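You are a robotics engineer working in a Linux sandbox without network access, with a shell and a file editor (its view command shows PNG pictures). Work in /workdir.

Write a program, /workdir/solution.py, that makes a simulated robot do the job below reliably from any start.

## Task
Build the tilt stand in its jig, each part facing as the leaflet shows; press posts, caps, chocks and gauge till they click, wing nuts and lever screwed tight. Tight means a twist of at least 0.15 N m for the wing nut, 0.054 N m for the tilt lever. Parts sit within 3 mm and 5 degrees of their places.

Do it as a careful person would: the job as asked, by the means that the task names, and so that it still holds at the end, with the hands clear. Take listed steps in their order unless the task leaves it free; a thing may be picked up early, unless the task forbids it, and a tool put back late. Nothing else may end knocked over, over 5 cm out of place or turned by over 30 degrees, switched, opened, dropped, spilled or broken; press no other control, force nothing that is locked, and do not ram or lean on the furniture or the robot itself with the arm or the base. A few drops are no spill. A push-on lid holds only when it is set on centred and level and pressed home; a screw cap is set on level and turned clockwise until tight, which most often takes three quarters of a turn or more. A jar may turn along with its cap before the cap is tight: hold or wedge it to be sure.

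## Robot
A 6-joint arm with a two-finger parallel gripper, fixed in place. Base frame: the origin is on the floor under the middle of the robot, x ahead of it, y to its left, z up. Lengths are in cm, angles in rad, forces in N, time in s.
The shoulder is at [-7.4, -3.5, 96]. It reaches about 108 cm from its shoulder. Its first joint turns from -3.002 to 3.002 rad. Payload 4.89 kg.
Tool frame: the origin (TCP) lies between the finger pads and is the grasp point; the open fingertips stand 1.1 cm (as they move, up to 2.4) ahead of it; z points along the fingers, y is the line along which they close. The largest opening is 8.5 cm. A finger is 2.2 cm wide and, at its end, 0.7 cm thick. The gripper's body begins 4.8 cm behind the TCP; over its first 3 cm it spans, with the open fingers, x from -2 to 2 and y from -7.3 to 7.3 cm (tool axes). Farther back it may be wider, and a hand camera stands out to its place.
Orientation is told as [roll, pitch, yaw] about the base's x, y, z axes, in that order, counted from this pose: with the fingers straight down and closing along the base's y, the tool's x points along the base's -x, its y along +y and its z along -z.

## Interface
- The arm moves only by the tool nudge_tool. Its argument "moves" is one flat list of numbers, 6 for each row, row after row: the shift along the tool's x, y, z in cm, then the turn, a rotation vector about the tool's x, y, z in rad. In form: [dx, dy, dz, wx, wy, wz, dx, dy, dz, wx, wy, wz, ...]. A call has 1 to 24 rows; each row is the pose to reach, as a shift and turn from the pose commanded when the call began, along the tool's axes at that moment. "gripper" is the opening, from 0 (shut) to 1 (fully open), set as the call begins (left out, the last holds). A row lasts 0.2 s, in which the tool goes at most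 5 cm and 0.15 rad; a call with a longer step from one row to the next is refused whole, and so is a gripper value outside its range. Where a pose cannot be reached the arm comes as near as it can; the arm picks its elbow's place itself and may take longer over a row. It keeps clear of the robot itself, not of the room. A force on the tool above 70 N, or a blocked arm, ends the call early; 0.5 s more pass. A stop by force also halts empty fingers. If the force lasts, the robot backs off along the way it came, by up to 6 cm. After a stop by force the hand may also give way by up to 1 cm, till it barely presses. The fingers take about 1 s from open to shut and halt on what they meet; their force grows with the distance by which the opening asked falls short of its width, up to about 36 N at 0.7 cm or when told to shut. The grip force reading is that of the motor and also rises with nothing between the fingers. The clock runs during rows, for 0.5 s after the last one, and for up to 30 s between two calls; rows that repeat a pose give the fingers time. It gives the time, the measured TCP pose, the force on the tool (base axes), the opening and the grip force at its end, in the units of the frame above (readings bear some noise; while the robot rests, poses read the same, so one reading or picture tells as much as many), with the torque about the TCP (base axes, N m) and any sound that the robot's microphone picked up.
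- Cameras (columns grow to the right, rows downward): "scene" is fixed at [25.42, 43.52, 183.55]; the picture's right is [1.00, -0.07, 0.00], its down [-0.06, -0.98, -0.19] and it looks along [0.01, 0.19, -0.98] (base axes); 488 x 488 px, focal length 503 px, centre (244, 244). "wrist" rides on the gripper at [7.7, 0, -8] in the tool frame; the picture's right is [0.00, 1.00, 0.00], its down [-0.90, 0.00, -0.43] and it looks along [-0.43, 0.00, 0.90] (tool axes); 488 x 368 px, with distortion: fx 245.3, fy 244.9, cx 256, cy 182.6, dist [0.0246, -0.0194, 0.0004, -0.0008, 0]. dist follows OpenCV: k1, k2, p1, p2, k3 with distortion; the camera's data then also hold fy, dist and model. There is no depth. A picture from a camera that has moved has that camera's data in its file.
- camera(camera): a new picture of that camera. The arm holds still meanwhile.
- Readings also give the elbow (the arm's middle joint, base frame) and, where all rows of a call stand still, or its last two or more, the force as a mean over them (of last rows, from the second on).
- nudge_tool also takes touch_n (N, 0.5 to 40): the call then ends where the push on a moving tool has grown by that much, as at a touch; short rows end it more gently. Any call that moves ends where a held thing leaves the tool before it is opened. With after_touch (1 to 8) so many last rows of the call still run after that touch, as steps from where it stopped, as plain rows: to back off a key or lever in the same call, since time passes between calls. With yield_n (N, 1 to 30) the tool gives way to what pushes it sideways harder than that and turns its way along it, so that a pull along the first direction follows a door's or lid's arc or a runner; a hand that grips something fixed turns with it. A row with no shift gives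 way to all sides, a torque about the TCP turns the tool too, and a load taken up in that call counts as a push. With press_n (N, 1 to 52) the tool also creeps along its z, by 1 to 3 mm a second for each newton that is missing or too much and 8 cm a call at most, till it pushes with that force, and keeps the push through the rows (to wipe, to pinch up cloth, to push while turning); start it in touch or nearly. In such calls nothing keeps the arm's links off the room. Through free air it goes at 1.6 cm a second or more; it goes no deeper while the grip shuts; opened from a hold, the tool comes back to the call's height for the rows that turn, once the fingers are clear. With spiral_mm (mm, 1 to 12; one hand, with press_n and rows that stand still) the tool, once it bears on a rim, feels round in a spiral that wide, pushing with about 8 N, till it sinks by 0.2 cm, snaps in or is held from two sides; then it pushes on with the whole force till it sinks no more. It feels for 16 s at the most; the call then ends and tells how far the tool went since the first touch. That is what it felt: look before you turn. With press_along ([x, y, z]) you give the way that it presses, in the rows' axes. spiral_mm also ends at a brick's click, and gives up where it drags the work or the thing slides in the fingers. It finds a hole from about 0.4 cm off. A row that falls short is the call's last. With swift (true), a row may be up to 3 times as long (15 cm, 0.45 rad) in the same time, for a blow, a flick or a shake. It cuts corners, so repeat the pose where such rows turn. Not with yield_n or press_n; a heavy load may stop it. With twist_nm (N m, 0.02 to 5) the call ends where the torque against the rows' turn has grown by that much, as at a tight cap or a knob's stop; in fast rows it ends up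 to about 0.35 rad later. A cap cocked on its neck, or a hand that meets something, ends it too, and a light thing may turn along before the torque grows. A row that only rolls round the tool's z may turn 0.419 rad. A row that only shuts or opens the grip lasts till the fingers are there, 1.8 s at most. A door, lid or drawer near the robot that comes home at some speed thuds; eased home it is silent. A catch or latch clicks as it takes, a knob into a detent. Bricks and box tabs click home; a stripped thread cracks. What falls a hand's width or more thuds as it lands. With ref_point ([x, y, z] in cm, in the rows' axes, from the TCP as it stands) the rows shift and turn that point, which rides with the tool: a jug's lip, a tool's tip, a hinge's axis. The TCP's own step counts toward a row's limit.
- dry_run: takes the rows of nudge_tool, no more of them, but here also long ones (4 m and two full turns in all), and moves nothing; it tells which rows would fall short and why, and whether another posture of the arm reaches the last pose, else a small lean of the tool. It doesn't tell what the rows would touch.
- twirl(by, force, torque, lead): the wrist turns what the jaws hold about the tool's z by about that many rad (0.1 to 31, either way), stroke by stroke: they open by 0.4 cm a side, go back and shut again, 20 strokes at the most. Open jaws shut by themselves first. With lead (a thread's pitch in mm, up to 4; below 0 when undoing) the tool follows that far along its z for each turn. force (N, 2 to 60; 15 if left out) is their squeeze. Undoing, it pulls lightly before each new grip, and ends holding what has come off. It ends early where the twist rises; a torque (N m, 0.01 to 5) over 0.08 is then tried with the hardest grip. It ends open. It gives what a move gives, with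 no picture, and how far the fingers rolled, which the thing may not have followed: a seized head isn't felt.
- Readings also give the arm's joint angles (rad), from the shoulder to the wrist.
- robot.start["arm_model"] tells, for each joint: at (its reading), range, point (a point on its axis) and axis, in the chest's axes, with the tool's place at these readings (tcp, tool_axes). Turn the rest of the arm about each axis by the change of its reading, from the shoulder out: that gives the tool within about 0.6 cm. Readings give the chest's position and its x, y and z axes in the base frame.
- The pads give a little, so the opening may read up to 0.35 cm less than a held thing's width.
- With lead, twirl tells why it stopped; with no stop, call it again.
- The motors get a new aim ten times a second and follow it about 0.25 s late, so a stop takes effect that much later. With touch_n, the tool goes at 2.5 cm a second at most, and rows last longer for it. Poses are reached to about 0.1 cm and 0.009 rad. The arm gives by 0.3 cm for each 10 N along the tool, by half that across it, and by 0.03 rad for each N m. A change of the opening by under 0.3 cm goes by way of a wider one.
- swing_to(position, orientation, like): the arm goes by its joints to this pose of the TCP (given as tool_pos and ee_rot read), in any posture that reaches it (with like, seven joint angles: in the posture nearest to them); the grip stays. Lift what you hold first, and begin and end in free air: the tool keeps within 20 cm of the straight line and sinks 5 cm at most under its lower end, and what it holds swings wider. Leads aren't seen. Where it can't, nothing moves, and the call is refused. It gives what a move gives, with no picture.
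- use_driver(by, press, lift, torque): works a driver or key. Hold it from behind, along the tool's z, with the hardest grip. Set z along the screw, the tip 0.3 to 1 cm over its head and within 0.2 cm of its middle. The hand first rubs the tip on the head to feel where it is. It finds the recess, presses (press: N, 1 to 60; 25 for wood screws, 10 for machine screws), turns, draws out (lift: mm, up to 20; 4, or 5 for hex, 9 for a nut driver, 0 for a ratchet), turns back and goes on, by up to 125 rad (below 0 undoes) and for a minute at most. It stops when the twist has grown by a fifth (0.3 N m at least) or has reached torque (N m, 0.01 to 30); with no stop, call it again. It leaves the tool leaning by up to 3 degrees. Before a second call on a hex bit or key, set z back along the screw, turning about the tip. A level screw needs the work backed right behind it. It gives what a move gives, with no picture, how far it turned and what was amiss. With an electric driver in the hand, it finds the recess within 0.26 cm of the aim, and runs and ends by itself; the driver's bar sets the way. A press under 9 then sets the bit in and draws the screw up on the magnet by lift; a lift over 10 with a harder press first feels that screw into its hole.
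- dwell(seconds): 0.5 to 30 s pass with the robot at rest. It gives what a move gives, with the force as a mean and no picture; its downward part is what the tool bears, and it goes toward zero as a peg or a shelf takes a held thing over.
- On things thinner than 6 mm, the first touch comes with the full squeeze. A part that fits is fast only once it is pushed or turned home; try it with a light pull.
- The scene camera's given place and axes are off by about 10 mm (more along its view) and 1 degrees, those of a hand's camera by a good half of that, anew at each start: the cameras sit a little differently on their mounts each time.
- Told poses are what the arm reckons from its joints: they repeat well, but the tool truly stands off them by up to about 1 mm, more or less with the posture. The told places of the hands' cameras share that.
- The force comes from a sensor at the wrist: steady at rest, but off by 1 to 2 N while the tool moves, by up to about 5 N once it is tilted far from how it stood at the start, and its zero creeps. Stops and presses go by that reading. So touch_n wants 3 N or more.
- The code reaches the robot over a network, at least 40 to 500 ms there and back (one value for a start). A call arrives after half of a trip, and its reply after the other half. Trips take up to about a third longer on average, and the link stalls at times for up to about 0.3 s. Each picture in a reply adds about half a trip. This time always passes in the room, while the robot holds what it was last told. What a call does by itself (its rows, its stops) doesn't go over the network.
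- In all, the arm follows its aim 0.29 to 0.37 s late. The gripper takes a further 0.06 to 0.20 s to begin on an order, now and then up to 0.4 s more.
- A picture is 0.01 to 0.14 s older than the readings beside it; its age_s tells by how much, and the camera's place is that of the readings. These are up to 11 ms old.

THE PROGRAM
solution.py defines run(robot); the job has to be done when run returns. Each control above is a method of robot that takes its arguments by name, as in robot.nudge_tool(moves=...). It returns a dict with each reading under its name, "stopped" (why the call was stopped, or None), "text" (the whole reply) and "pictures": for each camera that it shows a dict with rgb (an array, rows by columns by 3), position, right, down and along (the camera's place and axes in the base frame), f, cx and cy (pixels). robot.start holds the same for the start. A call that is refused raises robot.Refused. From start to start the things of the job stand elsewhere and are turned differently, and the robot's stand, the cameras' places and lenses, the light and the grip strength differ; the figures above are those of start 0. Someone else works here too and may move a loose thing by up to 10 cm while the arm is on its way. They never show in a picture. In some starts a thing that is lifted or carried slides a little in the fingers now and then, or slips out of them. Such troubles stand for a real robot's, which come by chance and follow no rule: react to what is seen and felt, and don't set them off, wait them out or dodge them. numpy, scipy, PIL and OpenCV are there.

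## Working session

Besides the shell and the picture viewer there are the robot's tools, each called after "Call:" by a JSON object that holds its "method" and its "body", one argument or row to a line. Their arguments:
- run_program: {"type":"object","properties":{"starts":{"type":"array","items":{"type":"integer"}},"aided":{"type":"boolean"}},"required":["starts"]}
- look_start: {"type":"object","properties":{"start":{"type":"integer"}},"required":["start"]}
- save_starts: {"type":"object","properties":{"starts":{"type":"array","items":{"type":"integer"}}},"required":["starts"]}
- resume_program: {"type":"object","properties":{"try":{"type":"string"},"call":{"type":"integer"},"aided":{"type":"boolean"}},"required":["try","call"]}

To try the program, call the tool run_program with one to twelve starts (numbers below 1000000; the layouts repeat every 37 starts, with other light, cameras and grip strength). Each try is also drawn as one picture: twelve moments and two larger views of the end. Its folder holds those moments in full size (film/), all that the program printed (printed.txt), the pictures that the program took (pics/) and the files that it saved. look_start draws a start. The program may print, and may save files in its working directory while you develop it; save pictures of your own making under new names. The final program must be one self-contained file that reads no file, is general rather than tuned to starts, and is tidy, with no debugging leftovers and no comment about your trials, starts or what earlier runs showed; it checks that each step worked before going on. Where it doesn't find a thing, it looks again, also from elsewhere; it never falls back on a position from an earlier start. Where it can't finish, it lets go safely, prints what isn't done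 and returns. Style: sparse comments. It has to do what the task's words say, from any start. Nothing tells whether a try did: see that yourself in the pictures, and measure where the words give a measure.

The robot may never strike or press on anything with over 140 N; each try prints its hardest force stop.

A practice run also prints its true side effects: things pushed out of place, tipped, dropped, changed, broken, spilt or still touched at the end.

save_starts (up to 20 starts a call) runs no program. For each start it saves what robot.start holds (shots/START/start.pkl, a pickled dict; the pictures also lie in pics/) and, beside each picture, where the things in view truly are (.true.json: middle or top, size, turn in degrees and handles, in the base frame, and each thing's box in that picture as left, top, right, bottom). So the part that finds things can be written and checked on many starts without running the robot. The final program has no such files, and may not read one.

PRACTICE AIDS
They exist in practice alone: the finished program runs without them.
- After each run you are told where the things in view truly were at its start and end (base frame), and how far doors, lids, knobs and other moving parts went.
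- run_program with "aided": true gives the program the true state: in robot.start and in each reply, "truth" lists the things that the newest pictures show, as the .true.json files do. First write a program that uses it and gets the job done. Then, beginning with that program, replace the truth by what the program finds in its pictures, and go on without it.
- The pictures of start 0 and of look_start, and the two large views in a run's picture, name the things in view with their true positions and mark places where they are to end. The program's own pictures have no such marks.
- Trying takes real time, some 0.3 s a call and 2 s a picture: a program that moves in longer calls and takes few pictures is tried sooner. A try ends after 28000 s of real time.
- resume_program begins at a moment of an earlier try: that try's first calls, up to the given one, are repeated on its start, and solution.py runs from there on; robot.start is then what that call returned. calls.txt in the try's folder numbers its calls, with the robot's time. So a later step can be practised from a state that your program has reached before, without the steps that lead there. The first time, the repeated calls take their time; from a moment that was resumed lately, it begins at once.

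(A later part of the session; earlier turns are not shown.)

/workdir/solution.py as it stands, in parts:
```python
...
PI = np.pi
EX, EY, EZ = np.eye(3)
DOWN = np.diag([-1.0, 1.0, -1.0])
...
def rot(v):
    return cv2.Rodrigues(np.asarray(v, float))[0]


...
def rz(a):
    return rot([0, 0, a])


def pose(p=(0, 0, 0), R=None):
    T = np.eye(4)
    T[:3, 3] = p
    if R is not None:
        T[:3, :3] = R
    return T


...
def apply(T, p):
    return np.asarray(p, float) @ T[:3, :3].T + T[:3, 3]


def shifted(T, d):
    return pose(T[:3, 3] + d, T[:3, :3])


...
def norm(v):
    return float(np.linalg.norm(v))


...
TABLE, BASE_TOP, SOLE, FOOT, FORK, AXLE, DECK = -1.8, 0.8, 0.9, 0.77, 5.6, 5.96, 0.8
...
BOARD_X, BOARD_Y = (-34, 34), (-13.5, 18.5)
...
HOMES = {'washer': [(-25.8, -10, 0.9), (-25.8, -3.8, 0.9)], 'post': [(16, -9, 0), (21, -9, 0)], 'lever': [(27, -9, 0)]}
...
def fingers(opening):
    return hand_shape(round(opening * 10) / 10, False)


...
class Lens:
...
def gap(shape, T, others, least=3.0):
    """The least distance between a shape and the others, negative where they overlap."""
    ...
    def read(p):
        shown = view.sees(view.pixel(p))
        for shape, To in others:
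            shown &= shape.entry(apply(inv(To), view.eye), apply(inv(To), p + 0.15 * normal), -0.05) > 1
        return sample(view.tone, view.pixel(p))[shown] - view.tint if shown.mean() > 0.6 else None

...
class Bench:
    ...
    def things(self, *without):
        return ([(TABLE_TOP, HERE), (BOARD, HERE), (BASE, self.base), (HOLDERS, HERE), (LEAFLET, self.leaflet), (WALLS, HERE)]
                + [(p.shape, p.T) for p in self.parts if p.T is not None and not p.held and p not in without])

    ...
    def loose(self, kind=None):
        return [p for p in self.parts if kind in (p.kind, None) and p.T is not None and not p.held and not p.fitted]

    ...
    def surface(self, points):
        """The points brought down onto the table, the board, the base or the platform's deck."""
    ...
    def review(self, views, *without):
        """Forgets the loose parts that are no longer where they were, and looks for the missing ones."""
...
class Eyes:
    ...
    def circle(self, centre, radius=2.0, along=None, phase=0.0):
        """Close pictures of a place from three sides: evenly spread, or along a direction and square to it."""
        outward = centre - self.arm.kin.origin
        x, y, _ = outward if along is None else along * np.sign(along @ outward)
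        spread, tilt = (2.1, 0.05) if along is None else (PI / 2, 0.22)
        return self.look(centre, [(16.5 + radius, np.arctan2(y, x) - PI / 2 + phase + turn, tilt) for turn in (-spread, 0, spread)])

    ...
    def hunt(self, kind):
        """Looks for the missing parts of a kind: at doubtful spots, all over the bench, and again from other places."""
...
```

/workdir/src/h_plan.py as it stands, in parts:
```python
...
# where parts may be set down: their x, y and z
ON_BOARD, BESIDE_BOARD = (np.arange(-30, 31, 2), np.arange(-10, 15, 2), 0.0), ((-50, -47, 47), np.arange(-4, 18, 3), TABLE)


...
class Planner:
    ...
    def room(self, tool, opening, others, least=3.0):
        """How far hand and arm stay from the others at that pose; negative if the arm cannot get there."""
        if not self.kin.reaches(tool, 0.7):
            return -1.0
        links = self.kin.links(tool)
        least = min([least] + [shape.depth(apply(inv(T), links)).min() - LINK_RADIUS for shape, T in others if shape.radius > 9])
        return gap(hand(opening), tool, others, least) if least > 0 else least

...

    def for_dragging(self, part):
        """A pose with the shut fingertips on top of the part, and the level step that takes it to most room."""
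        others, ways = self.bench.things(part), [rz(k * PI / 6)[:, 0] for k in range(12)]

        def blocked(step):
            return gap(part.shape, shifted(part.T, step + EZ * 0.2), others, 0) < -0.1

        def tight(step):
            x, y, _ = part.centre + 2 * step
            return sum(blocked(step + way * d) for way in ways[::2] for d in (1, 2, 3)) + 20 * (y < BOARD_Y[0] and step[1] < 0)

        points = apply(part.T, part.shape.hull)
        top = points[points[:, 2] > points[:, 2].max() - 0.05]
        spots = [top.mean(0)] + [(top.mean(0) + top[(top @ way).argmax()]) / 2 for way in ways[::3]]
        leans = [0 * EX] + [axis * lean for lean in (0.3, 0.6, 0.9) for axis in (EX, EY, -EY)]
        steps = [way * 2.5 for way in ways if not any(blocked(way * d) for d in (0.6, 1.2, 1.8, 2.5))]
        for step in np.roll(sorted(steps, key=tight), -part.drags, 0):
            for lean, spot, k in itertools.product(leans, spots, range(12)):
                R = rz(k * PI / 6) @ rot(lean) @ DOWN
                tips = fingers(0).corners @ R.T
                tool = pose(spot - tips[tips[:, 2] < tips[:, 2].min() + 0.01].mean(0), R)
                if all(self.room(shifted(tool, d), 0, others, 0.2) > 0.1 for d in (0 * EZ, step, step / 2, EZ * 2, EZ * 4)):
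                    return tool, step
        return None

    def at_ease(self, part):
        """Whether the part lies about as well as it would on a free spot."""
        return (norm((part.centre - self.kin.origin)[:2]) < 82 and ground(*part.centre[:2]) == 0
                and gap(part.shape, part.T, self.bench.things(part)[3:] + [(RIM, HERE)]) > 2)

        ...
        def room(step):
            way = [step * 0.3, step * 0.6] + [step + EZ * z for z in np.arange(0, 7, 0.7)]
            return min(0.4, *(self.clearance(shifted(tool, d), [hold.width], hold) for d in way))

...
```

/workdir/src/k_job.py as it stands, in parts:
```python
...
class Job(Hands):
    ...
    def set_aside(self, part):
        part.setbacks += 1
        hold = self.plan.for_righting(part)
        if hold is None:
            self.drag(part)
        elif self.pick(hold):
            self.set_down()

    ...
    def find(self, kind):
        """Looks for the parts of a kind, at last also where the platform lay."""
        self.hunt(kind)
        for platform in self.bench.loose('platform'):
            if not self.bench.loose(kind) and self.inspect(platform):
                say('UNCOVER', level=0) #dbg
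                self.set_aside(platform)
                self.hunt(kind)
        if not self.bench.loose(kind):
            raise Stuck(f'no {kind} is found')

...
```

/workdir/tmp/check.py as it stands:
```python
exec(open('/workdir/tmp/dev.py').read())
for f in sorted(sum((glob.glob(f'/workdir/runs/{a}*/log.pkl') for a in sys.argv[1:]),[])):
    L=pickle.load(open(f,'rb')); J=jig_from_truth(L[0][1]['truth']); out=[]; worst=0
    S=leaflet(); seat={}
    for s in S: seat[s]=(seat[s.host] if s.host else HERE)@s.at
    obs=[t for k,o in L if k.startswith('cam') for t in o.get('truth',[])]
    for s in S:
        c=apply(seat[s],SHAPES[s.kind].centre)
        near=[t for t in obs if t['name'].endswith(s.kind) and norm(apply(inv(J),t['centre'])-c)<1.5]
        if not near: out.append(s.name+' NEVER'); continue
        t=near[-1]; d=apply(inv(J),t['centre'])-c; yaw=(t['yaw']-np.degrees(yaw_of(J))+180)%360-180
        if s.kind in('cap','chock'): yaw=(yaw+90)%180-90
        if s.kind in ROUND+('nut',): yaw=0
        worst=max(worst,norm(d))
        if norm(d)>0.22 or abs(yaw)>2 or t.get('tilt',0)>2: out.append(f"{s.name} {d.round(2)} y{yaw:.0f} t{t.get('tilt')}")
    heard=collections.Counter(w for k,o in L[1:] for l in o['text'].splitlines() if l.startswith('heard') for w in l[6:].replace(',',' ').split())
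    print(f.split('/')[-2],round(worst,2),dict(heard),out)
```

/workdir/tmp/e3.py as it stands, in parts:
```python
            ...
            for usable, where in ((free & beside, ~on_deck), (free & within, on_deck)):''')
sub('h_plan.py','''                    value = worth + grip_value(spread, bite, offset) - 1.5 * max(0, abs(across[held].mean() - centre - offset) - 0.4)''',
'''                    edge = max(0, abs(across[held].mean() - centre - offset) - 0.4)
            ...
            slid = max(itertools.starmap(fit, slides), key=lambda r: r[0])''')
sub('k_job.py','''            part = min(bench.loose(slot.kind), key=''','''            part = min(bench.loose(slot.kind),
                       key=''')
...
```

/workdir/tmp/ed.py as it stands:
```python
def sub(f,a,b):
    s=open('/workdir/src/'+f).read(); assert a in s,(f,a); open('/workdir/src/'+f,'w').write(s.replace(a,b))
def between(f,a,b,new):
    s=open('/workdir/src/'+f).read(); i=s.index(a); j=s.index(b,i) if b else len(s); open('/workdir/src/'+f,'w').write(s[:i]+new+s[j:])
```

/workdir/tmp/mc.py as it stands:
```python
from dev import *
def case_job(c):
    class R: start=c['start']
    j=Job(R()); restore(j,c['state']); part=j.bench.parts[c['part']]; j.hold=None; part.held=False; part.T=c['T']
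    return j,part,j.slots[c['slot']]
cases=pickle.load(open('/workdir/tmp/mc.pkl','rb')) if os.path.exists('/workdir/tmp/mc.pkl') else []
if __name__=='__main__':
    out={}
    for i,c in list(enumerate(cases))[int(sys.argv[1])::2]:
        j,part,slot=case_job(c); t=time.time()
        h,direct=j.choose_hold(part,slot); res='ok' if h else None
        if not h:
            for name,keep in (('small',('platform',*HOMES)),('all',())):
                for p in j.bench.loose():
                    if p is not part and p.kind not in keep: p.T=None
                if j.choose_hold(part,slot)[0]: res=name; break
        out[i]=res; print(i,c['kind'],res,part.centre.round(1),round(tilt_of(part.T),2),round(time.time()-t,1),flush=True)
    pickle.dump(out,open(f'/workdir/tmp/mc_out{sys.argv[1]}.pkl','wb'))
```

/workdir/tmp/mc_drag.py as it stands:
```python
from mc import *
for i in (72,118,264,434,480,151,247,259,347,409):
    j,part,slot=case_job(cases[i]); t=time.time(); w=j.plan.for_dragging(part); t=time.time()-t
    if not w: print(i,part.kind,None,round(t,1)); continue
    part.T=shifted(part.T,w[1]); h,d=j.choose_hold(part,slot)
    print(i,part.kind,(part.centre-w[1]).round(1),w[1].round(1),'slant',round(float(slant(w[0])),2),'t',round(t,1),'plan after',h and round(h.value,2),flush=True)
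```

```bash
cd /workdir/runs; for s in 139 141 143 144; do echo "== $s"; grep -B5 "LOST nut" 033_start$s/notes.txt | grep -v " spot \| > " | cut -c1-190; done; echo; sed -n '/^1[0-9][0-9] /,/^345 /p' 033_start144/notes.txt | grep -v " spot " | head -90 | cut -c1-175
```

```text
== 139
153 t263 inspect nut 108 0.76 inf [-15.401 8.292 0.947] 0
153 t263 plan True 0.4 2.6 2.6 value -0.231 slant 0 0 G [-0 0 3.599] to [-8.85 5.2 1.97] 0
155 t267 last look [-0.002 0.041 0.006 0 0 -0.002] 63 73
165 t282 grip nut 0.4 0.41 -0.02 -0.009 [0.162 0.629 -0.04]
168 t288 LOST nut 0 [-13.269 7.309 10.604]
--
325 t610 inspect nut 107 0.76 inf [-17.964 1.997 0.947] 0
325 t610 plan True 0.4 2.6 2.6 value -0.231 slant 0 0 G [-0 0 3.599] to [8.85 5.2 1.97] 0
327 t614 last look [0.016 -0.01 0.006 0 0.001 -0.003] 55 72
336 t627 grip nut 0.4 0.41 -0.022 -0.039 [0.615 0.078 0.14]
339 t633 LOST nut 0 [-13.853 2.493 13.114]
== 141
192 t327 SITS left wing nut [0.074 0.045 0.044 -0 0.001 0.015] 70 83
199 t336 inspect nut 96 0.75 inf [-29.032 19.782 -0.702] 0.775
199 t336 plan False 0.4 2.6 2.6 value -0.195 slant 0.345 0.524 G [1.182 -0 3.572] to [-30 14 0] 0
201 t340 last look [-0.012 0.008 0.019 0.001 -0.001 -0.001] 56 69
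208 t350 grip nut 0.4 0.38 0.011 -0.003 [-0.509 -0.321 -0.2]
210 t353 LOST nut 0 [-28.584 20.867 4.534]
== 143
135 t219 SITS right washer [-0.083 -0.004 0.08 0.001 -0.001 0] 43 51
141 t229 inspect nut 127 0.84 inf [-29.913 1.212 0.95] 0
141 t229 plan True 0.4 2.6 2.6 value -0.231 slant 0 0 G [-0 0 3.599] to [-8.85 5.2 1.97] 0
143 t234 last look [0.002 -0.021 0.009 0.001 0 0.002] 69 77
150 t244 grip nut 0.4 0.4 -0.003 0.005 [-0.6 -0.81 -0.08]
152 t248 LOST nut 0 [-29.897 1.251 6.143]
== 144
435 t871 SITS left wing nut [0.056 -0.024 0.088 -0 0.001 0.022] 61 79
442 t882 inspect nut 100 0.73 inf [-21.029 -12.633 0.95] 0
442 t882 plan True 0.4 2.6 2.6 value -0.231 slant 0 0 G [-0 0 3.599] to [8.85 5.2 1.97] 0
444 t888 last look [-0.002 0.016 0.007 0.001 0 -0.002] 55 83
448 t895 grip nut 0.4 0.4 0.02 -0.007 [-0.651 -0.806 1.3]
450 t899 LOST nut 0 [-21.018 -12.613 6.103]

104 t198 down 0 -0.083 0.73 [-0.707 -0.283 0.4] [0.05 -0.06]
107 t201 SITS left washer [0.028 0.081 -0.021 -0.001 0 -0] 33 49
113 t212 inspect washer 70 0.8 inf [-25.825 -9.994 1.091] 0.035
115 t227 last look [-0.007 0.013 0.005 0 0.001 0] 41 51
121 t237 grip washer 1.8 0.32 -0.016 0.01 [2.85 6.979 2.91]
122 t240 pick failed [-0.067 -0.434 -0.222 0.021 0.003 -0.003] [-0.481 0.665 -0.05]
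130 t251 inspect washer 12 0.43 0
136 t261 inspect washer 46 0.69 inf [-25.201 -9.753 0.781] 1.009
138 t267 last look [0.005 -0.002 -0.016 -0.003 -0.001 -0.002] 38 49
142 t275    > stopped in row 6: the force on the tool changed by as much as was asked; the commanded pose now lies on the row's line, as far along as the tool got
145 t279 grip washer 1.8 1.67 -0.236 0.135 [-0.021 -3.09 2.35]
147 t284    > heard: thud | stopped in row 12: the held thing left the tool; the commanded pose is now the measured one
148 t286 LOST washer 0 [2.79 -3.329 13.673]
161 t308 inspect washer 57 0.71 inf [-3.354 -4.873 1.056] 0.029
164 t316    > stopped in row 6: the force on the tool changed by as much as was asked; the commanded pose now lies on the row's line, as far along as the tool got
164 t316 DRAG washer [-1.9 3.5 0] 0 [0.036 -0.004 -0.008] [-1.626 -0.495 2]
165 t322 dragged [-1.852 3.525 -0.128] [-0.212 -0.778 3.6] False
173 t334 PLANTED washer [[-4.2, -3.0, 1.1]]
179 t344 inspect washer 60 0.76 inf [-4.236 -2.963 1.065] 0.029
179 t344 plan True 1.8 2.5 3 value -3.916 slant 0.029 0 G [0 0 2.519] to [8.85 5.2 2.22] 0
181 t349 last look [0.007 -0.017 0.006 0.001 0 -0] 39 50
189 t362    > stopped in row 5: the force on the tool changed by as much as was asked; the commanded pose now lies on the row's line, as far along as the tool got
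192 t366 grip washer 1.8 0 0.043 0.144 [-2.51 1.068 7.46]
193 t368 pick failed [-0.06 0.123 -0.098 0.001 0.005 -0.003] [-0.615 -0.403 1.1]
201 t381 inspect washer 59 0.75 inf [-3.783 -3.362 1.087] 0.026
201 t381 plan True 1.8 3 3 value -3.436 slant 0.026 0 G [0 0 2.519] to [8.85 5.2 2.22] 0
203 t387 last look [0 -0.029 0.003 0.001 0 0.001] 40 51
214 t404    > stopped in row 5: the force on the tool changed by as much as was asked; the commanded pose now lies on the row's line, as far along as the tool got
217 t410    > stopped in row 1: the held thing left the tool; the commanded pose is now the measured one
217 t410 grip washer 1.8 0 0.033 0.164 [-2.199 -1.054 6.31]
218 t412 pick failed [0.062 0.009 -0.086 0 -0.001 0.001] [-0.58 -0.933 0.97]
225 t423 inspect washer 5 0.38 0
231 t432 inspect washer 55 0.72 inf [-3.329 -4.151 1.033] 0.026
231 t432 plan True 1.8 3 3 value -3.532 slant 0.026 0 G [0 0 2.519] to [8.85 5.2 2.22] 0
233 t436 last look [-0.007 0.004 0.008 0.001 0 0.001] 40 51
241 t449    > stopped in row 4: the force on the tool changed by as much as was asked; the commanded pose now lies on the row's line, as far along as the tool got
244 t454 grip washer 1.8 1.77 -0.055 0.137 [-1.549 -0.841 4.57]
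245 t455    > stopped in row 3: the force on the tool changed by as much as was asked; the commanded pose now lies on the row's line, as far along as the tool got
246 t457 LOST washer 0 [-3.326 -4.086 3.553]
247 t458    > stopped in row 2: the held thing left the tool; the commanded pose is now the measured one
260 t479 inspect washer 58 0.75 inf [-2.917 -4.653 1.058] 0.026
260 t479 plan True 1.8 3 3 value -3.611 slant 0.026 0 G [0 0 2.519] to [8.85 5.2 2.22] 0
262 t483 last look [-0.001 -0.025 0.005 0.001 0.001 0.001] 40 50
268 t494    > stopped in row 5: the force on the tool changed by as much as was asked; the commanded pose now lies on the row's line, as far along as the tool got
271 t498 grip washer 1.8 1.77 0.048 0.138 [-0.721 -0.297 4.1]
273 t503    > stopped in row 9: the held thing left the tool; the commanded pose is now the measured one
274 t505 LOST washer 0 [8.9 5.17 7.383]
287 t527 inspect washer 54 0.78 inf [12.54 3.547 0.242] 0.017
287 t527 NO PLAN washer [12.54 3.547 0.242]
290 t543    > stopped in row 9: the force on the tool changed by as much as was asked; the commanded pose now lies on the row's line, as far along as the tool got
290 t543 DRAG washer [0 2.5 0] 0.3 [0.052 -0.022 -0.286] [-0.141 -0.283 0.7]
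291 t547 dragged [0.038 2.438 -0.296] [2.051 -2.334 2.7] False
299 t561 inspect washer 56 0.75 inf [12.545 4.58 0.151] 0
299 t561 NO PLAN washer [12.545 4.58 0.151]
302 t576    > stopped in row 8: the force on the tool changed by as much as was asked; the commanded pose now lies on the row's line, as far along as the tool got
302 t576 DRAG washer [0 2.5 0] 0.3 [0.041 0.039 -0.189] [-0.212 0.212 0.7]
303 t579 dragged [0.013 2.429 -0.179] [2.051 -3.041 4.1] False
310 t592 inspect washer 59 0.77 inf [12.516 6.531 0.151] 0
310 t592 NO PLAN washer [12.516 6.531 0.151]
313 t606    > stopped in row 8: the force on the tool changed by as much as was asked; the commanded pose now lies on the row's line, as far along as the tool got
313 t606 DRAG washer [-0 -2.5 0] 0.3 [0.04 0.042 -0.139] [-0.071 0.778 -0.4]
314 t610 dragged [0.089 -2.44 -0.189] [1.626 3.323 3.3] False
322 t624 inspect washer 53 0.78 inf [12.473 5.565 0.227] 0.04
322 t624 NO PLAN washer [12.473 5.565 0.227]
328 t633 inspect platform 357 0.71 inf [21.337 8.918 2.267] 0.001
328 t633 NEIGHBOUR platform
330 t641 last look [-0.032 -0.02 -0.041 0.004 0 -0] 310 429
333 t647 grip platform 0.57 0.61 0.032 -0 [-0.658 0.064 0.6]
338 t663 feel 155 0.74 [-0.041 0.018 -0.085 0.012 0.002 0.002]
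340 t667    > stopped in row 9: the force on the tool changed by as much as was asked; the commanded pose now lies on the row's line, as far along as the tool got
340 t667 set down 0.111 [-0.566 -1.273 -0.8]
348 t684 inspect washer 67 0.8 inf [12.449 5.563 0.151] 0
348 t684 plan True 1.8 3 3 value -4.854 slant 0 0 G [0 -0.8 2.519] to [8.85 5.2 2.22] 0
350 t687 last look [-0.012 -0.016 0.009 0.001 0 0] 44 50
359 t702    > stopped in row 5: the force on the tool changed by as much as was asked; the commanded pose now lies on the row's line, as far along as the tool got
362 t706 grip washer 1.8 1.77 0.01 0.185 [-1.075 -1.541 4.71]
365 t713 feel 23 0.69 [-0.003 0.013 -0.027 -0.001 -0 -0]
365 t713 host [-0.02 -0.045 -0.012 0 -0 0.001] 131 155
370 t721    > stopped in row 6: the force on the tool changed by as much as was asked; the commanded pose now lies on the row's line, as far along as the tool got
370 t721 down 0 0.704 0.73 [-1.838 0.141 1.1] [0.01 -0.042]
372 t723 feel 21 0.67 [-0.009 0.001 0.001 0 -0 0]
372 t723 host [-0.027 -0.025 -0.015 0 -0 0] 124 150
377 t731 down 1 0.058 0.73 [-0.849 0 1.7] [-0.056 -0.078]
380 t734 SITS right washer [-0.048 -0.04 -0.031 0.001 0 -0] 34 50
386 t746 inspect nut 101 0.73 inf [-16.216 -13.333 0.949] 0
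386 t746 plan True 0.4 2.6 2.6 value -0.231 slant 0 0 G [-0 0 3.599] to [-8.85 5.2 1.97] 0
388 t751 last look [0.005 -0.011 0.011 0.001 -0 -0.002] 65 82
397 t765 grip nut 0.4 0.4 -0.031 -0.013 [-0.163 -0.29 0.26]
400 t772 feel 17 0.52 [-0.008 0.015 0.048 -0.001 -0.003 -0.007]
400 t772 host [-0.052 -0.134 -0.03 -0.001 -0 -0.001] 220 243
```

```bash
cd /workdir/runs; for s in 136 143; do echo "== $s"; grep -B7 -A3 "LOST platform" 033_start$s/notes.txt | grep -v " spot " | cut -c1-190; done; echo; grep -B7 -A3 "LOST post" 033_start137/notes.txt | grep -v " spot " | cut -c1-190; echo; grep -h "LOST" 02[1-4]_start*/notes.txt | awk '{print $4}' | sort | uniq -c; cd ..; python3 tmp/check.py 033 2>&1 | tail -30
```

```text
== 136
323 t587 down 0 0.042 0.97 [0.99 0 0.4] [0.014 -0.103]
326 t590 SITS right post [-0.056 -0.031 -0.043 0.003 -0.002 -0] 32 50
332 t600 inspect platform 575 0.72 inf [-47.317 8.097 -0.552] 0.129
332 t600 plan True 0.57 1.77 1.77 value 0.372 slant 0.129 0 G [-0 4.905 3.564] to [0 0 5.96] 0
334 t604 last look [0.053 -0.013 0.051 0.001 0 -0.001] 291 391
342 t614 grip platform 0.57 0.61 0.014 -0.014 [0.622 -0.424 0.03]
344 t619    > heard: thud | stopped in row 13: the held thing left the tool; the commanded pose is now the measured one
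345 t621 LOST platform 0 [-35.143 8.254 15.164]
358 t642 inspect platform 448 0.74 inf [-48.44 7.589 -0.542] 0.128
358 t642 plan True 0.57 1.77 1.77 value 0.372 slant 0.128 0 G [-0 4.905 3.564] to [0 0 5.96] 0
360 t645 last look [0.056 -0.036 0.025 0.002 0 0.001] 293 391
== 143
430 t775 SITS right post [-0.037 -0.024 -0 0.003 -0.002 -0.001] 37 51
436 t784 inspect platform 636 0.8 inf [21.302 8.896 2.27] 0.004
436 t784 plan True 0.8 3 3 value -1.083 slant 0.127 0.131 G [-0.317 -7.2 3.546] to [0 0 5.96] 0
438 t789 last look [0.006 -0.013 -0.024 0.002 -0.003 -0.002] 302 360
445 t799    > stopped in row 7: the force on the tool changed by as much as was asked; the commanded pose now lies on the row's line, as far along as the tool got
447 t802 grip platform 0.8 0.79 -0.045 0.185 [-0.51 0.32 3.39]
449 t806    > stopped in row 10: the held thing left the tool; the commanded pose is now the measured one
450 t808 LOST platform 0 [16.683 1.506 14.043]
463 t826 inspect platform 616 0.8 inf [21.1 8.088 2.269] 0.001
463 t826 plan True 0.8 3 3 value -0.678 slant 0.001 0 G [0 -7.2 3.448] to [0 0 5.96] 0
465 t828 last look [0.028 -0.02 0.002 0.001 0.001 -0.002] 319 376

700 t1282 inspect post 94 0.88 3.834 [-18.027 1.9 0.66] 1.571
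700 t1282 plan False 1.29 2.49 2.49 value -2.373 slant 1.178 0.393 G [1.377 -0 6.014] to [-18 2 0] 0
702 t1285 last look [-0.017 0.002 -0.001 0.002 0.001 0] 60 68
710 t1298 grip post 1.29 1.27 -0.021 0.065 [-3.94 -1.021 -0.71]
713 t1306 feel 36 0.78 [-0.086 -0.042 -0.004 -0.006 0.01 0]
714 t1308    > stopped in row 2: the held thing left the tool; the commanded pose is now the measured one
715 t1312 set down -1.014 [0.4 0.2 0.8]
716 t1314 LOST post 0 [-18.515 0.687 4.974]
729 t1334 inspect post 87 0.85 5.004 [-17.241 5.911 0.666] 1.568
729 t1334 plan False 1.29 2.49 2.49 value -2.478 slant 0.521 1.047 G [2.078 -0 3.89] to [-26 6 0] 0

     12 cap
     15 chock
      5 gauge
      7 lever
      8 nut
      8 platform
     13 post
     11 upright
     17 washer
033_start136 0.15 {'snap': 7, 'thud': 1} []
033_start137 0.15 {'snap': 7} []
033_start138 0.14 {'snap': 7} []
033_start139 0.19 {'snap': 7} []
033_start140 0.14 {'snap': 7} []
033_start141 0.17 {'snap': 7} []
033_start142 0.16 {'snap': 7} []
033_start143 0.11 {'snap': 7} []
033_start144 0.24 {'thud': 1, 'snap': 7} ['right chock [0.23 0.02 0.07] y0 t0']
033_start145 0.17 {'snap': 7} []
033_start146 0.12 {'snap': 7} []
033_start147 0.17 {'snap': 7} []
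```

```bash
cd /workdir/runs; for s in 137 142 146; do echo "== $s"; sed -n '/PLANTED post/,/SITS right post/p' 033_start$s/notes.txt | grep -v " > " | awk '!/ spot /|| ($(NF-1)>20)' | cut -c1-150 | head -60; done
```

```text
== 137
317 t641 PLANTED post []
317 t641 HUNT post 0 1
341 t683 HUNT post 12 6
365 t716 spot [-37.75 -17.25] post 21 0.56
371 t729 spot [-32 -18.5] post 28 0.46
389 t758 spot [-3.5 -12.25] post 29 0.44
389 t758 HUNT post 24 10
443 t838 inspect post 26 0.46 0
443 t838 HUNT post 0 10
455 t861 spot [-4.75 -18.5] post 27 0.48
455 t861 spot [-13.75 -13.5] post 25 0.43
467 t884 spot [-3.5 -12.5] post 23 0.43
467 t884 HUNT post 12 11
491 t919 spot [1.5 -12] post 34 0.49
491 t919 spot [-3.75 -12.25] post 39 0.53
503 t947 spot [-34 -12.75] post 29 0.53
515 t967 HUNT post 24 10
563 t1038 spot [6 -17.25] post 27 0.55
569 t1057 spot [-34.25 12.75] post 33 0.48
587 t1086 spot [-16.75 18.75] post 50 0.57
593 t1097 inspect platform 448 0.76 inf [21.322 8.917 2.266] 0.001
593 t1097 UNCOVER
595 t1103 last look [-0.01 -0.04 -0.02 -0 -0.004 0] 259 324
602 t1114 grip platform 0.57 0.6 0.063 -0.017 [-1.54 -0.1 0.57]
607 t1130 feel 168 0.76 [0.015 0.053 -0.243 0.023 0.007 0.007]
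609 t1135 set down -0.079 [-2.8 -0.5 -1.7]
611 t1138 HUNT post 0 21
623 t1158 spot [13.25 19] post 30 0.5
623 t1158 spot [6.25 18.75] post 23 0.47
629 t1170 spot [12.75 19] post 24 0.58
635 t1180 spot [12.5 19] post 25 0.6
635 t1180 HUNT post 12 24
659 t1213 gone chock [-3.917 14.033 0.876] 23.266 253.545
659 t1213 spot [19.25 3.75] post 98 0.84
665 t1225 inspect post 87 0.88 0.007 [20.839 3.324 0.687] 1.566
671 t1235 inspect post 178 0.87 1.13 [20.862 3.302 0.677] 1.568
671 t1235 plan False 1.29 2.49 2.49 value -4.083 slant 0.134 0.134 G [2.068 -0 2.418] to [-20.217 3.524 0.645] 1.568
673 t1238 last look [0.006 0.011 0.021 0.002 -0.003 -0] 56 63
687 t1259 grip post 1.29 1.27 0.024 0.229 [-2.03 -0.9 4.53]
690 t1266 feel 33 0.73 [0.063 0.006 -0.002 -0.003 -0.002 -0]
692 t1270 set down 0.072 [-1.2 -0.4 0.8]
700 t1282 inspect post 94 0.88 3.834 [-18.027 1.9 0.66] 1.571
700 t1282 plan False 1.29 2.49 2.49 value -2.373 slant 1.178 0.393 G [1.377 -0 6.014] to [-18 2 0] 0
702 t1285 last look [-0.017 0.002 -0.001 0.002 0.001 0] 60 68
710 t1298 grip post 1.29 1.27 -0.021 0.065 [-3.94 -1.021 -0.71]
713 t1306 feel 36 0.78 [-0.086 -0.042 -0.004 -0.006 0.01 0]
715 t1312 set down -1.014 [0.4 0.2 0.8]
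716 t1314 LOST post 0 [-18.515 0.687 4.974]
723 t1325 spot [-17 7.25] post 69 0.81
729 t1334 inspect post 87 0.85 5.004 [-17.241 5.911 0.666] 1.568
729 t1334 plan False 1.29 2.49 2.49 value -2.478 slant 0.521 1.047 G [2.078 -0 3.89] to [-26 6 0] 0
731 t1340 last look [-0.022 0.041 -0.012 0.003 0.002 -0] 52 60
744 t1360 grip post 1.29 1.27 0.097 0.117 [-2.99 -1.31 6.62]
748 t1371 feel 25 0.75 [-0.001 -0.018 -0.002 -0.007 -0 0]
751 t1377 set down -0.003 [-3.3 -0.4 -0.3]
759 t1390 inspect post 60 0.76 5.341 [-25.971 6.049 2.689] 0
759 t1390 plan True 1.29 2.49 2.49 value -0.115 slant 0 0 G [0 0 5.649] to [4.53 -5.2 0.8] 0
761 t1393 last look [0.039 0.054 -0.009 -0.003 -0 -0.001] 40 51
770 t1407 grip post 1.29 1.27 0.012 -0.054 [-1.24 -0.06 0.57]
773 t1413 feel 25 0.69 [0.005 -0.028 0.076 -0 0.006 0]
== 142
307 t543 PLANTED post []
307 t543 HUNT post 0 1
313 t552 spot [5.5 -18.5] post 23 0.43
313 t552 spot [7.75 -13.5] post 36 0.47
313 t552 spot [12 -13.5] post 33 0.47
313 t552 spot [20.75 -13.5] post 32 0.46
325 t571 spot [3.75 -12.5] post 38 0.47
331 t580 HUNT post 12 5
355 t604 spot [30.25 -16.75] post 23 0.54
355 t604 spot [-3.75 -12.25] post 49 0.59
355 t604 spot [3.5 -12.25] post 38 0.56
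367 t629 spot [-3.25 -18.5] post 27 0.46
367 t629 spot [3.75 -13] post 23 0.47
367 t629 spot [0 -13.25] post 29 0.52
367 t629 spot [10.75 -13.5] post 21 0.42
367 t629 spot [15 -13.5] post 24 0.43
367 t629 spot [19.75 -13.5] post 29 0.73
379 t649 spot [0 -12.5] post 29 0.46
379 t649 HUNT post 24 15
427 t704 spot [-43.75 -17.5] post 28 0.56
427 t704 spot [-34 -18.5] post 29 0.45
427 t704 spot [-34.25 1.75] post 23 0.46
427 t704 spot [-34.25 -11.5] post 23 0.59
427 t704 spot [-34.25 16] post 23 0.51
427 t704 spot [-4.25 -12.25] post 22 0.49
439 t736 spot [-37.25 -18.5] post 26 0.44
445 t744 spot [-34 -12.5] post 25 0.43
457 t762 inspect platform 466 0.78 inf [21.308 8.918 2.265] 0.002
457 t762 spot [20 16.25] post 21 0.5
457 t762 UNCOVER
459 t766 last look [-0.02 -0.022 0.011 0.002 0.001 0.001] 261 324
462 t770 grip platform 0.57 0.61 0.001 0.016 [-1.15 -1.24 0.86]
467 t786 feel 131 0.73 [0.057 -0.007 -0.008 0.012 -0.002 0.003]
470 t791 set down 0.133 [0.6 0.2 -1.8]
472 t794 HUNT post 0 26
478 t804 spot [28.25 -13.5] post 29 0.46
490 t823 gone platform [-46.997 10.983 -0.213] 341.2 903.229
496 t832 spot [-40.5 -18.5] post 22 0.42
496 t832 HUNT post 12 28
526 t868 inspect post 25 0.55 0.002 [2.837 -6.819 0.79] 1.57
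532 t876 inspect post 47 0.54 0.053 [2.839 -6.83 0.705] 1.533
532 t876 NO PLAN post [2.839 -6.83 0.746]
538 t883 inspect post 1 0.31 0
538 t883 HUNT post 0 28
544 t893 spot [3.75 -12.75] post 25 0.45
550 t903 spot [18.5 9.5] post 100 0.79
556 t910 inspect post 90 0.8 2.947 [20.335 9.593 0.549] 1.571
556 t910 plan False 1.29 2.49 2.49 value -2.58 slant 0.654 0.916 G [2.055 -0 5.275] to [-18 10 0] 0
558 t915 last look [-0.014 -0.094 0.006 -0.003 0.001 0] 59 66
569 t930 grip post 1.29 1.27 -0.104 0.068 [-2.04 -1.01 4.16]
572 t937 feel 37 0.76 [0.096 -0.092 -0.038 -0.019 -0.006 0]
574 t941 set down -0.038 [-2.3 -1.9 0.7]
582 t952 inspect post 49 0.65 4.565 [-17.995 10.098 2.689] 0
582 t952 plan True 1.29 2.49 2.49 value -0.115 slant 0 0 G [0 0 5.649] to [4.53 -5.2 0.8] 0
584 t958 last look [-0.038 -0.036 -0.008 0.002 -0 0.001] 41 53
592 t968 grip post 1.29 1.27 -0.004 0.027 [0.11 -0.46 -0.06]
596 t977 feel 31 0.76 [-0.029 -0.002 0.023 0.001 0.009 -0]
596 t977 host [-0.043 0.025 0.056 0 -0 -0.003] 272 289
601 t983 down 0 0.871 0.97 [-0.1 -1.2 -0.1] [0.013 -0.048]
602 t984 press 12 0.061 [-1.29 -3.62 7.42] 1
== 146
324 t605 PLANTED post []
324 t605 HUNT post 0 1
342 t632 spot [3.75 -13.5] post 21 0.47
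348 t642 spot [3.75 -12.5] post 23 0.42
348 t642 HUNT post 12 10
390 t700 spot [3.5 -12.5] post 30 0.45
396 t711 spot [2 -18.5] post 32 0.46
396 t711 HUNT post 24 18
474 t818 inspect platform 344 0.71 inf [21.287 8.918 2.167] 0.006
474 t818 UNCOVER
476 t823 last look [0.006 -0.014 0.049 -0.001 -0.004 0.002] 258 387
482 t832 grip platform 0.57 0.6 -0.02 -0.012 [0.52 -0.309 0.01]
487 t846 feel 129 0.71 [0.061 0.032 0.009 0.014 -0 0.001]
489 t850 set down 0.017 [0.8 0.401 -1.8]
491 t853 HUNT post 0 23
497 t863 spot [10.5 -18.25] post 27 0.58
497 t863 spot [8.25 -13.5] post 23 0.41
497 t863 spot [24.75 -13.5] post 23 0.44
515 t893 HUNT post 12 21
545 t930 inspect post 0 0 0
545 t930 HUNT post 0 21
563 t958 spot [-16 -18.5] post 26 0.45
569 t966 HUNT post 12 22
593 t993 spot [21.75 3.25] post 90 0.84
599 t1003 inspect post 64 0.72 0.017 [20.133 3.289 0.621] 1.559
605 t1011 inspect post 152 0.79 1.459 [20.135 3.249 0.607] 1.569
605 t1011 plan False 1.29 2.49 2.49 value -2.386 slant 0.653 0.916 G [2.027 -0 3.742] to [-18 4 0] 0
607 t1016 last look [-0.029 0.007 0.135 -0.005 0 -0] 37 49
620 t1033 grip post 1.29 1.29 0.07 0.055 [1.902 -1.868 4.24]
623 t1040 feel 12 0.54 [0.042 0.012 -0.041 0.004 -0.002 -0]
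625 t1045 set down -0.217 [1.801 -0.498 2.4]
633 t1056 inspect post 54 0.79 4.025 [-18.037 4.037 2.43] 0.006
633 t1056 plan True 1.29 2.49 2.49 value -0.115 slant 0.006 0 G [0 0 5.649] to [4.53 -5.2 0.8] 0
635 t1058 last look [-0.022 0.012 0.011 -0 0.001 0] 31 43
639 t1065 grip post 1.29 1.29 0.025 0.006 [0.86 -0.429 0.39]
642 t1072 feel 20 0.6 [-0.02 0.009 0.011 -0.002 -0 0]
642 t1072 host [-0.017 0.022 0.06 0 -0 -0.003] 297 318
647 t1081 down 0 -0.076 0.97 [0.601 -0.599 0.7] [0.016 -0.002]
650 t1084 SITS right post [-0.004 -0.007 -0.082 0.003 -0.002 -0.001] 32 49
```

```bash
cd /workdir/tmp; python3 - <<'E'
from ed import *
between('h_plan.py','    def for_dragging(self, part):','    def at_ease','''    def for_dragging(self, part):
        """A pose with the shut fingertips on top of the part, and the level step that takes it to most room."""
        others, ways = self.bench.things(part), [rz(k * PI / 6)[:, 0] for k in range(12)]
        points = apply(part.T, part.shape.hull)

        def blocked(step):
            return gap(part.shape, shifted(part.T, step + EZ * 0.2), others, 0) < -0.1

        def falls(way):
            _, y, z = self.bench.surface(part.centre + 4 * way)
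            return z < points[:, 2].min() - 1.2 or y < BOARD_Y[0] and way[1] < 0

        steps = [way * 2.5 for way in ways if not falls(way) and not any(blocked(way * d) for d in (0.6, 1.2, 1.8, 2.5))]
        steps.sort(key=lambda step: sum(blocked(step + way * d) for way in ways[::2] for d in (1, 2, 3)))
        top = points[points[:, 2] > points[:, 2].max() - 0.05]
        spots = [top.mean(0)] + [(top.mean(0) + top[(top @ way).argmax()]) / 2 for way in ways[::3]]
        leans = [0 * EX] + [axis * lean for lean in (0.3, 0.6, 0.9) for axis in (EX, EY, -EY)]
        for step, lean, spot, k in itertools.product(steps[part.drags:] + steps[:part.drags], leans, spots, range(12)):
            R = rz(k * PI / 6) @ rot(lean) @ DOWN
            tips = fingers(0).corners @ R.T
            tool = pose(spot - tips[tips[:, 2] < tips[:, 2].min() + 0.01].mean(0), R)
            if all(self.room(shifted(tool, d), 0, others, 0.2) > 0.1 for d in (0 * EZ, step, step / 2, EZ * 2, EZ * 4)):
                return tool, step
        return None

''')
sub('k_job.py','''                self.set_aside(platform)
                self.hunt(kind)
''','''                covered = platform.centre
                self.set_aside(platform)
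                self.bench.review(self.circle(covered, 7))
                self.hunt(kind)
''')
sub('h_plan.py','''ON_BOARD, BESIDE_BOARD = (np.arange(-30, 31, 2), np.arange(-10, 15, 2), 0.0), ((-50, -47, 47), np.arange(-4, 18, 3), TABLE)
''','''ON_BOARD = np.arange(-30, 31, 2), np.arange(-10, 15, 2), 0.0
BESIDE_BOARD = (-50, -47, 47), np.arange(-4, 18, 3), TABLE
''')
E
OMP_NUM_THREADS=1 python3 mc_drag.py
cat > t_spots.py <<'E'
from mc import *
new=Planner.free_spots
src=open('/workdir/tmp/src_025/h_plan.py').read(); ns=dict(globals()); exec(src,ns); old=ns['Planner'].free_spots
same=0
for c in cases[::10]:
    j,part,slot=case_job(c); a,b=new(j.plan,part),old(j.plan,part); same+=a.shape==b.shape and np.allclose(a,b)
print('free spots unchanged for small parts:',same,len(cases[::10]))
j,part,slot=case_job(cases[0]); print('peg',[j.plan.for_dragging(p) for p in j.bench.loose('washer')+j.bench.loose('post')])
print('platform',j.plan.for_dragging(j.bench.parts[0]) is not None)
E
OMP_NUM_THREADS=1 python3 t_spots.py; cd ..; ./build.sh final; python3 tmp/lint.py; grep -n "dbg\|say(\|truth\|open(" solution.py; wc -l solution.py; diff tmp/final_025.py solution.py
```

```text
72 chock [-7.3 -4.5  1.6] [-0.  -2.5  0. ] slant 0.6 t 0.7 plan after -4.01
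118 chock [ 6.9 -4.5  1.7] [ 1.3 -2.2  0. ] slant 0.9 t 1.1 plan after -3.22
264 nut [-11.6  -1.    1.4] [-1.3 -2.2  0. ] slant 0.0 t 0.1 plan after -3.78
434 nut None 5.5
480 post [ 7.5 -9.4  0.6] [-0.  -2.5  0. ] slant 0.0 t 0.1 plan after -2.42
151 cap None 8.8
247 gauge None 12.8
259 washer [-12.5   6.9   0.2] [-2.2 -1.2  0. ] slant 0.0 t 0.1 plan after -3.62
347 washer None 4.5
409 chock None 7.3
free spots unchanged for small parts: 51 51
peg [(array([[  0.5  ,   0.827,   0.256, -25.428],
       [  0.866,  -0.478,  -0.148,  -9.979],
       [  0.   ,   0.296,  -0.955,   3.745],
       [  0.   ,   0.   ,   0.   ,   1.   ]]), array([2.5, 0. , 0. ])), (array([[  0.5  ,   0.827,   0.256, -25.428],
       [  0.866,  -0.478,  -0.148,  -3.779],
       [  0.   ,   0.296,  -0.955,   3.752],
       [  0.   ,   0.   ,   0.   ,   1.   ]]), array([2.5, 0. , 0. ])), None, None]
platform True
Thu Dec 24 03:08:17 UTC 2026
unused global _
unused global _
longest [(126, 1048), (127, 541), (127, 1000), (127, 1126), (127, 1890), (127, 2158), (128, 805), (128, 1256), (128, 1546), (129, 249), (129, 280), (129, 958), (129, 1211), (129, 1350), (129, 1808), (129, 2180), (130, 506), (130, 801), (130, 1421), (130, 1975), (131, 1606), (132, 319), (132, 803), (132, 1618), (132, 1664)]
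comments 34 docstrings 110
2187 solution.py
603a604,607
>     @property
>     def down(self):
>         return [float(v) for v in -self.aim[2, :3]]
> 
605c609
<         self.rows([self.aim] * rows, press_n=force, press_along=[float(v) for v in -self.aim[2, :3]], **options)
---
>         self.rows([self.aim] * rows, press_n=force, press_along=self.down, **options)
1010c1014
<         self.setbacks = self.moves = 0
---
>         self.setbacks = self.moves = self.drags = 0
1216a1221,1223
> # where parts may be set down: their x, y and z
> ON_BOARD = np.arange(-30, 31, 2), np.arange(-10, 15, 2), 0.0
> BESIDE_BOARD = (-50, -47, 47), np.arange(-4, 18, 3), TABLE
1408c1415
<         """Places on the board with room round them, the best first; not the same again and again."""
---
>         """Places with room round them, the best first; not the same again and again."""
1410,1411c1417,1419
<         spots = np.stack(np.meshgrid(np.arange(-30, 31, 2.0), np.arange(-10, 15.1, 2), [0.4]), -1).reshape(-1, 3)
<         free = np.min([shape.depth(apply(inv(T), spots + EZ * z)) for shape, T in others for z in (0, 1.6)], 0)
---
>         grid, ample = (BESIDE_BOARD, 13) if part.kind == 'platform' else (ON_BOARD, 6)
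>         spots = np.stack(np.meshgrid(*grid), -1).reshape(-1, 3)
>         free = np.min([shape.depth(apply(inv(T), spots + EZ * z)) for shape, T in others for z in (0.4, 2.0)], 0)
1413,1414c1421,1422
<         cost = 1.5 * np.maximum(0, 6 - free) + 0.3 * np.maximum(0, far - 80) + 0.02 * away + 2 * (part.moves > 1) * (away < 8)
<         return spots[[i for i in np.argsort(cost) if free[i] > 2][:12]] * (1, 1, 0)
---
>         cost = 1.5 * np.maximum(0, ample - free) + 0.3 * np.maximum(0, far - 80) + 0.02 * away + 2 * (part.moves > 1) * (away < 8)
>         return spots[[i for i in np.argsort(cost) if free[i] > 2][:12]]
1469a1478,1502
>     def for_dragging(self, part):
>         """A pose with the shut fingertips on top of the part, and the level step that takes it to most room."""
>         others, ways = self.bench.things(part), [rz(k * PI / 6)[:, 0] for k in range(12)]
>         points = apply(part.T, part.shape.hull)
> 
>         def blocked(step):
>             return gap(part.shape, shifted(part.T, step + EZ * 0.2), others, 0) < -0.1
> 
>         def falls(way):
>             _, y, z = self.bench.surface(part.centre + 4 * way)
>             return z < points[:, 2].min() - 1.2 or y < BOARD_Y[0] and way[1] < 0
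> 
>         steps = [way * 2.5 for way in ways if not falls(way) and not any(blocked(way * d) for d in (0.6, 1.2, 1.8, 2.5))]
>         steps.sort(key=lambda step: sum(blocked(step + way * d) for way in ways[::2] for d in (1, 2, 3)))
>         top = points[points[:, 2] > points[:, 2].max() - 0.05]
>         spots = [top.mean(0)] + [(top.mean(0) + top[(top @ way).argmax()]) / 2 for way in ways[::3]]
>         leans = [0 * EX] + [axis * lean for lean in (0.3, 0.6, 0.9) for axis in (EX, EY, -EY)]
>         for step, lean, spot, k in itertools.product(steps[part.drags:] + steps[:part.drags], leans, spots, range(12)):
>             R = rz(k * PI / 6) @ rot(lean) @ DOWN
>             tips = fingers(0).corners @ R.T
>             tool = pose(spot - tips[tips[:, 2] < tips[:, 2].min() + 0.01].mean(0), R)
>             if all(self.room(shifted(tool, d), 0, others, 0.2) > 0.1 for d in (0 * EZ, step, step / 2, EZ * 2, EZ * 4)):
>                 return tool, step
>         return None
> 
1665,1666d1697
<         if not bench.loose(kind):
<             raise Stuck(f'no {kind} is found')
1811a1843,1856
>     def drag(self, part):
>         """Draws a part a little way along under the shut fingertips; tells whether they could get to it."""
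>         arm, way = self.arm, self.plan.for_dragging(part)
>         part.drags += 1
>         if way is None or not self.go(shifted(way[0], EZ * ABOVE), 0):
>             return False
>         tool, step = way
>         arm.settle(shifted(tool, EZ * 0.6), 0.08)
>         if not arm.move(shifted(tool, -EZ), step=0.15, touch_n=3):
>             arm.move(shifted(arm.aim, step), step=0.2, hold=1, press_n=4, press_along=arm.down, yield_n=10)
>             part.T = shifted(part.T, step * (0.5 if part.kind in ROUND else 1))
>         arm.move(shifted(arm.T, EZ * 4), step=1.0, hold=1)
>         return True
> 
1886c1931,1933
<         if hold and self.pick(hold):
---
>         if hold is None:
>             self.drag(part)
>         elif self.pick(hold):
1896,1901c1943,1961
<         """Moves the nearest loose part away from one that the hand cannot get at."""
<         apart = {p: gap(part.shape, part.T, [(p.shape, p.T)], 6) + p.setbacks for p in self.bench.loose()
<                  if p is not part and p.kind not in ('platform', *HOMES)}
<         nearest = min(apart, key=apart.get, default=None)
<         if nearest and apart[nearest] < 6 and self.inspect(nearest):
<             self.set_aside(nearest)
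---
>         """Makes room round a part that cannot be gripped, by dragging it out or moving a neighbour away."""
>         apart = {p: gap(part.shape, part.T, [(p.shape, p.T)], 6) for p in self.bench.loose() if p is not part}
>         cost = {p: d + p.setbacks + 2.5 * (p.kind in ('platform', *HOMES)) for p, d in apart.items() if d < 6}
>         neighbour = min(cost, key=cost.get, default=None)
>         dragged = cost.get(neighbour, np.inf) > 1 + part.drags and self.drag(part)
>         if neighbour and not dragged and self.inspect(neighbour):
>             self.set_aside(neighbour)
> 
>     def find(self, kind):
>         """Looks for the parts of a kind, at last also where the platform lay."""
>         self.hunt(kind)
>         for platform in self.bench.loose('platform'):
>             if not self.bench.loose(kind) and self.inspect(platform):
>                 covered = platform.centre
>                 self.set_aside(platform)
>                 self.bench.review(self.circle(covered, 7))
>                 self.hunt(kind)
>         if not self.bench.loose(kind):
>             raise Stuck(f'no {kind} is found')
1919c1979
<                 self.hunt(slot.kind)
---
>                 self.find(slot.kind)
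```

```bash
cd /workdir/tmp; python3 - <<'E'
from ed import *
sub('h_plan.py','''        """A pose with the shut fingertips on top of the part, and the level step that takes it to most room."""
''','''        """A pose with the shut fingertips on top of the part, and the level step that takes it to most room."""
        if any(norm(part.T[:3, 3] - peg) < 0.5 for peg in HOMES.get(part.kind, ())):
            return None
''')
E
OMP_NUM_THREADS=1 python3 t_spots.py; cd ..; ./build.sh final; python3 tmp/lint.py | head -3 | cut -c1-80; cp solution.py tmp/final_034.py; cp -r src tmp/src_034; md5sum solution.py
```

```text
free spots unchanged for small parts: 51 51
peg [None, None, None, None]
platform True
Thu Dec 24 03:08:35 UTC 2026
unused global _
unused global _
longest [(126, 1048), (127, 541), (127, 1000), (127, 1126), (127, 1892), (127, 2
b10e6ea8034b15022569becdc5122ba2  solution.py
```

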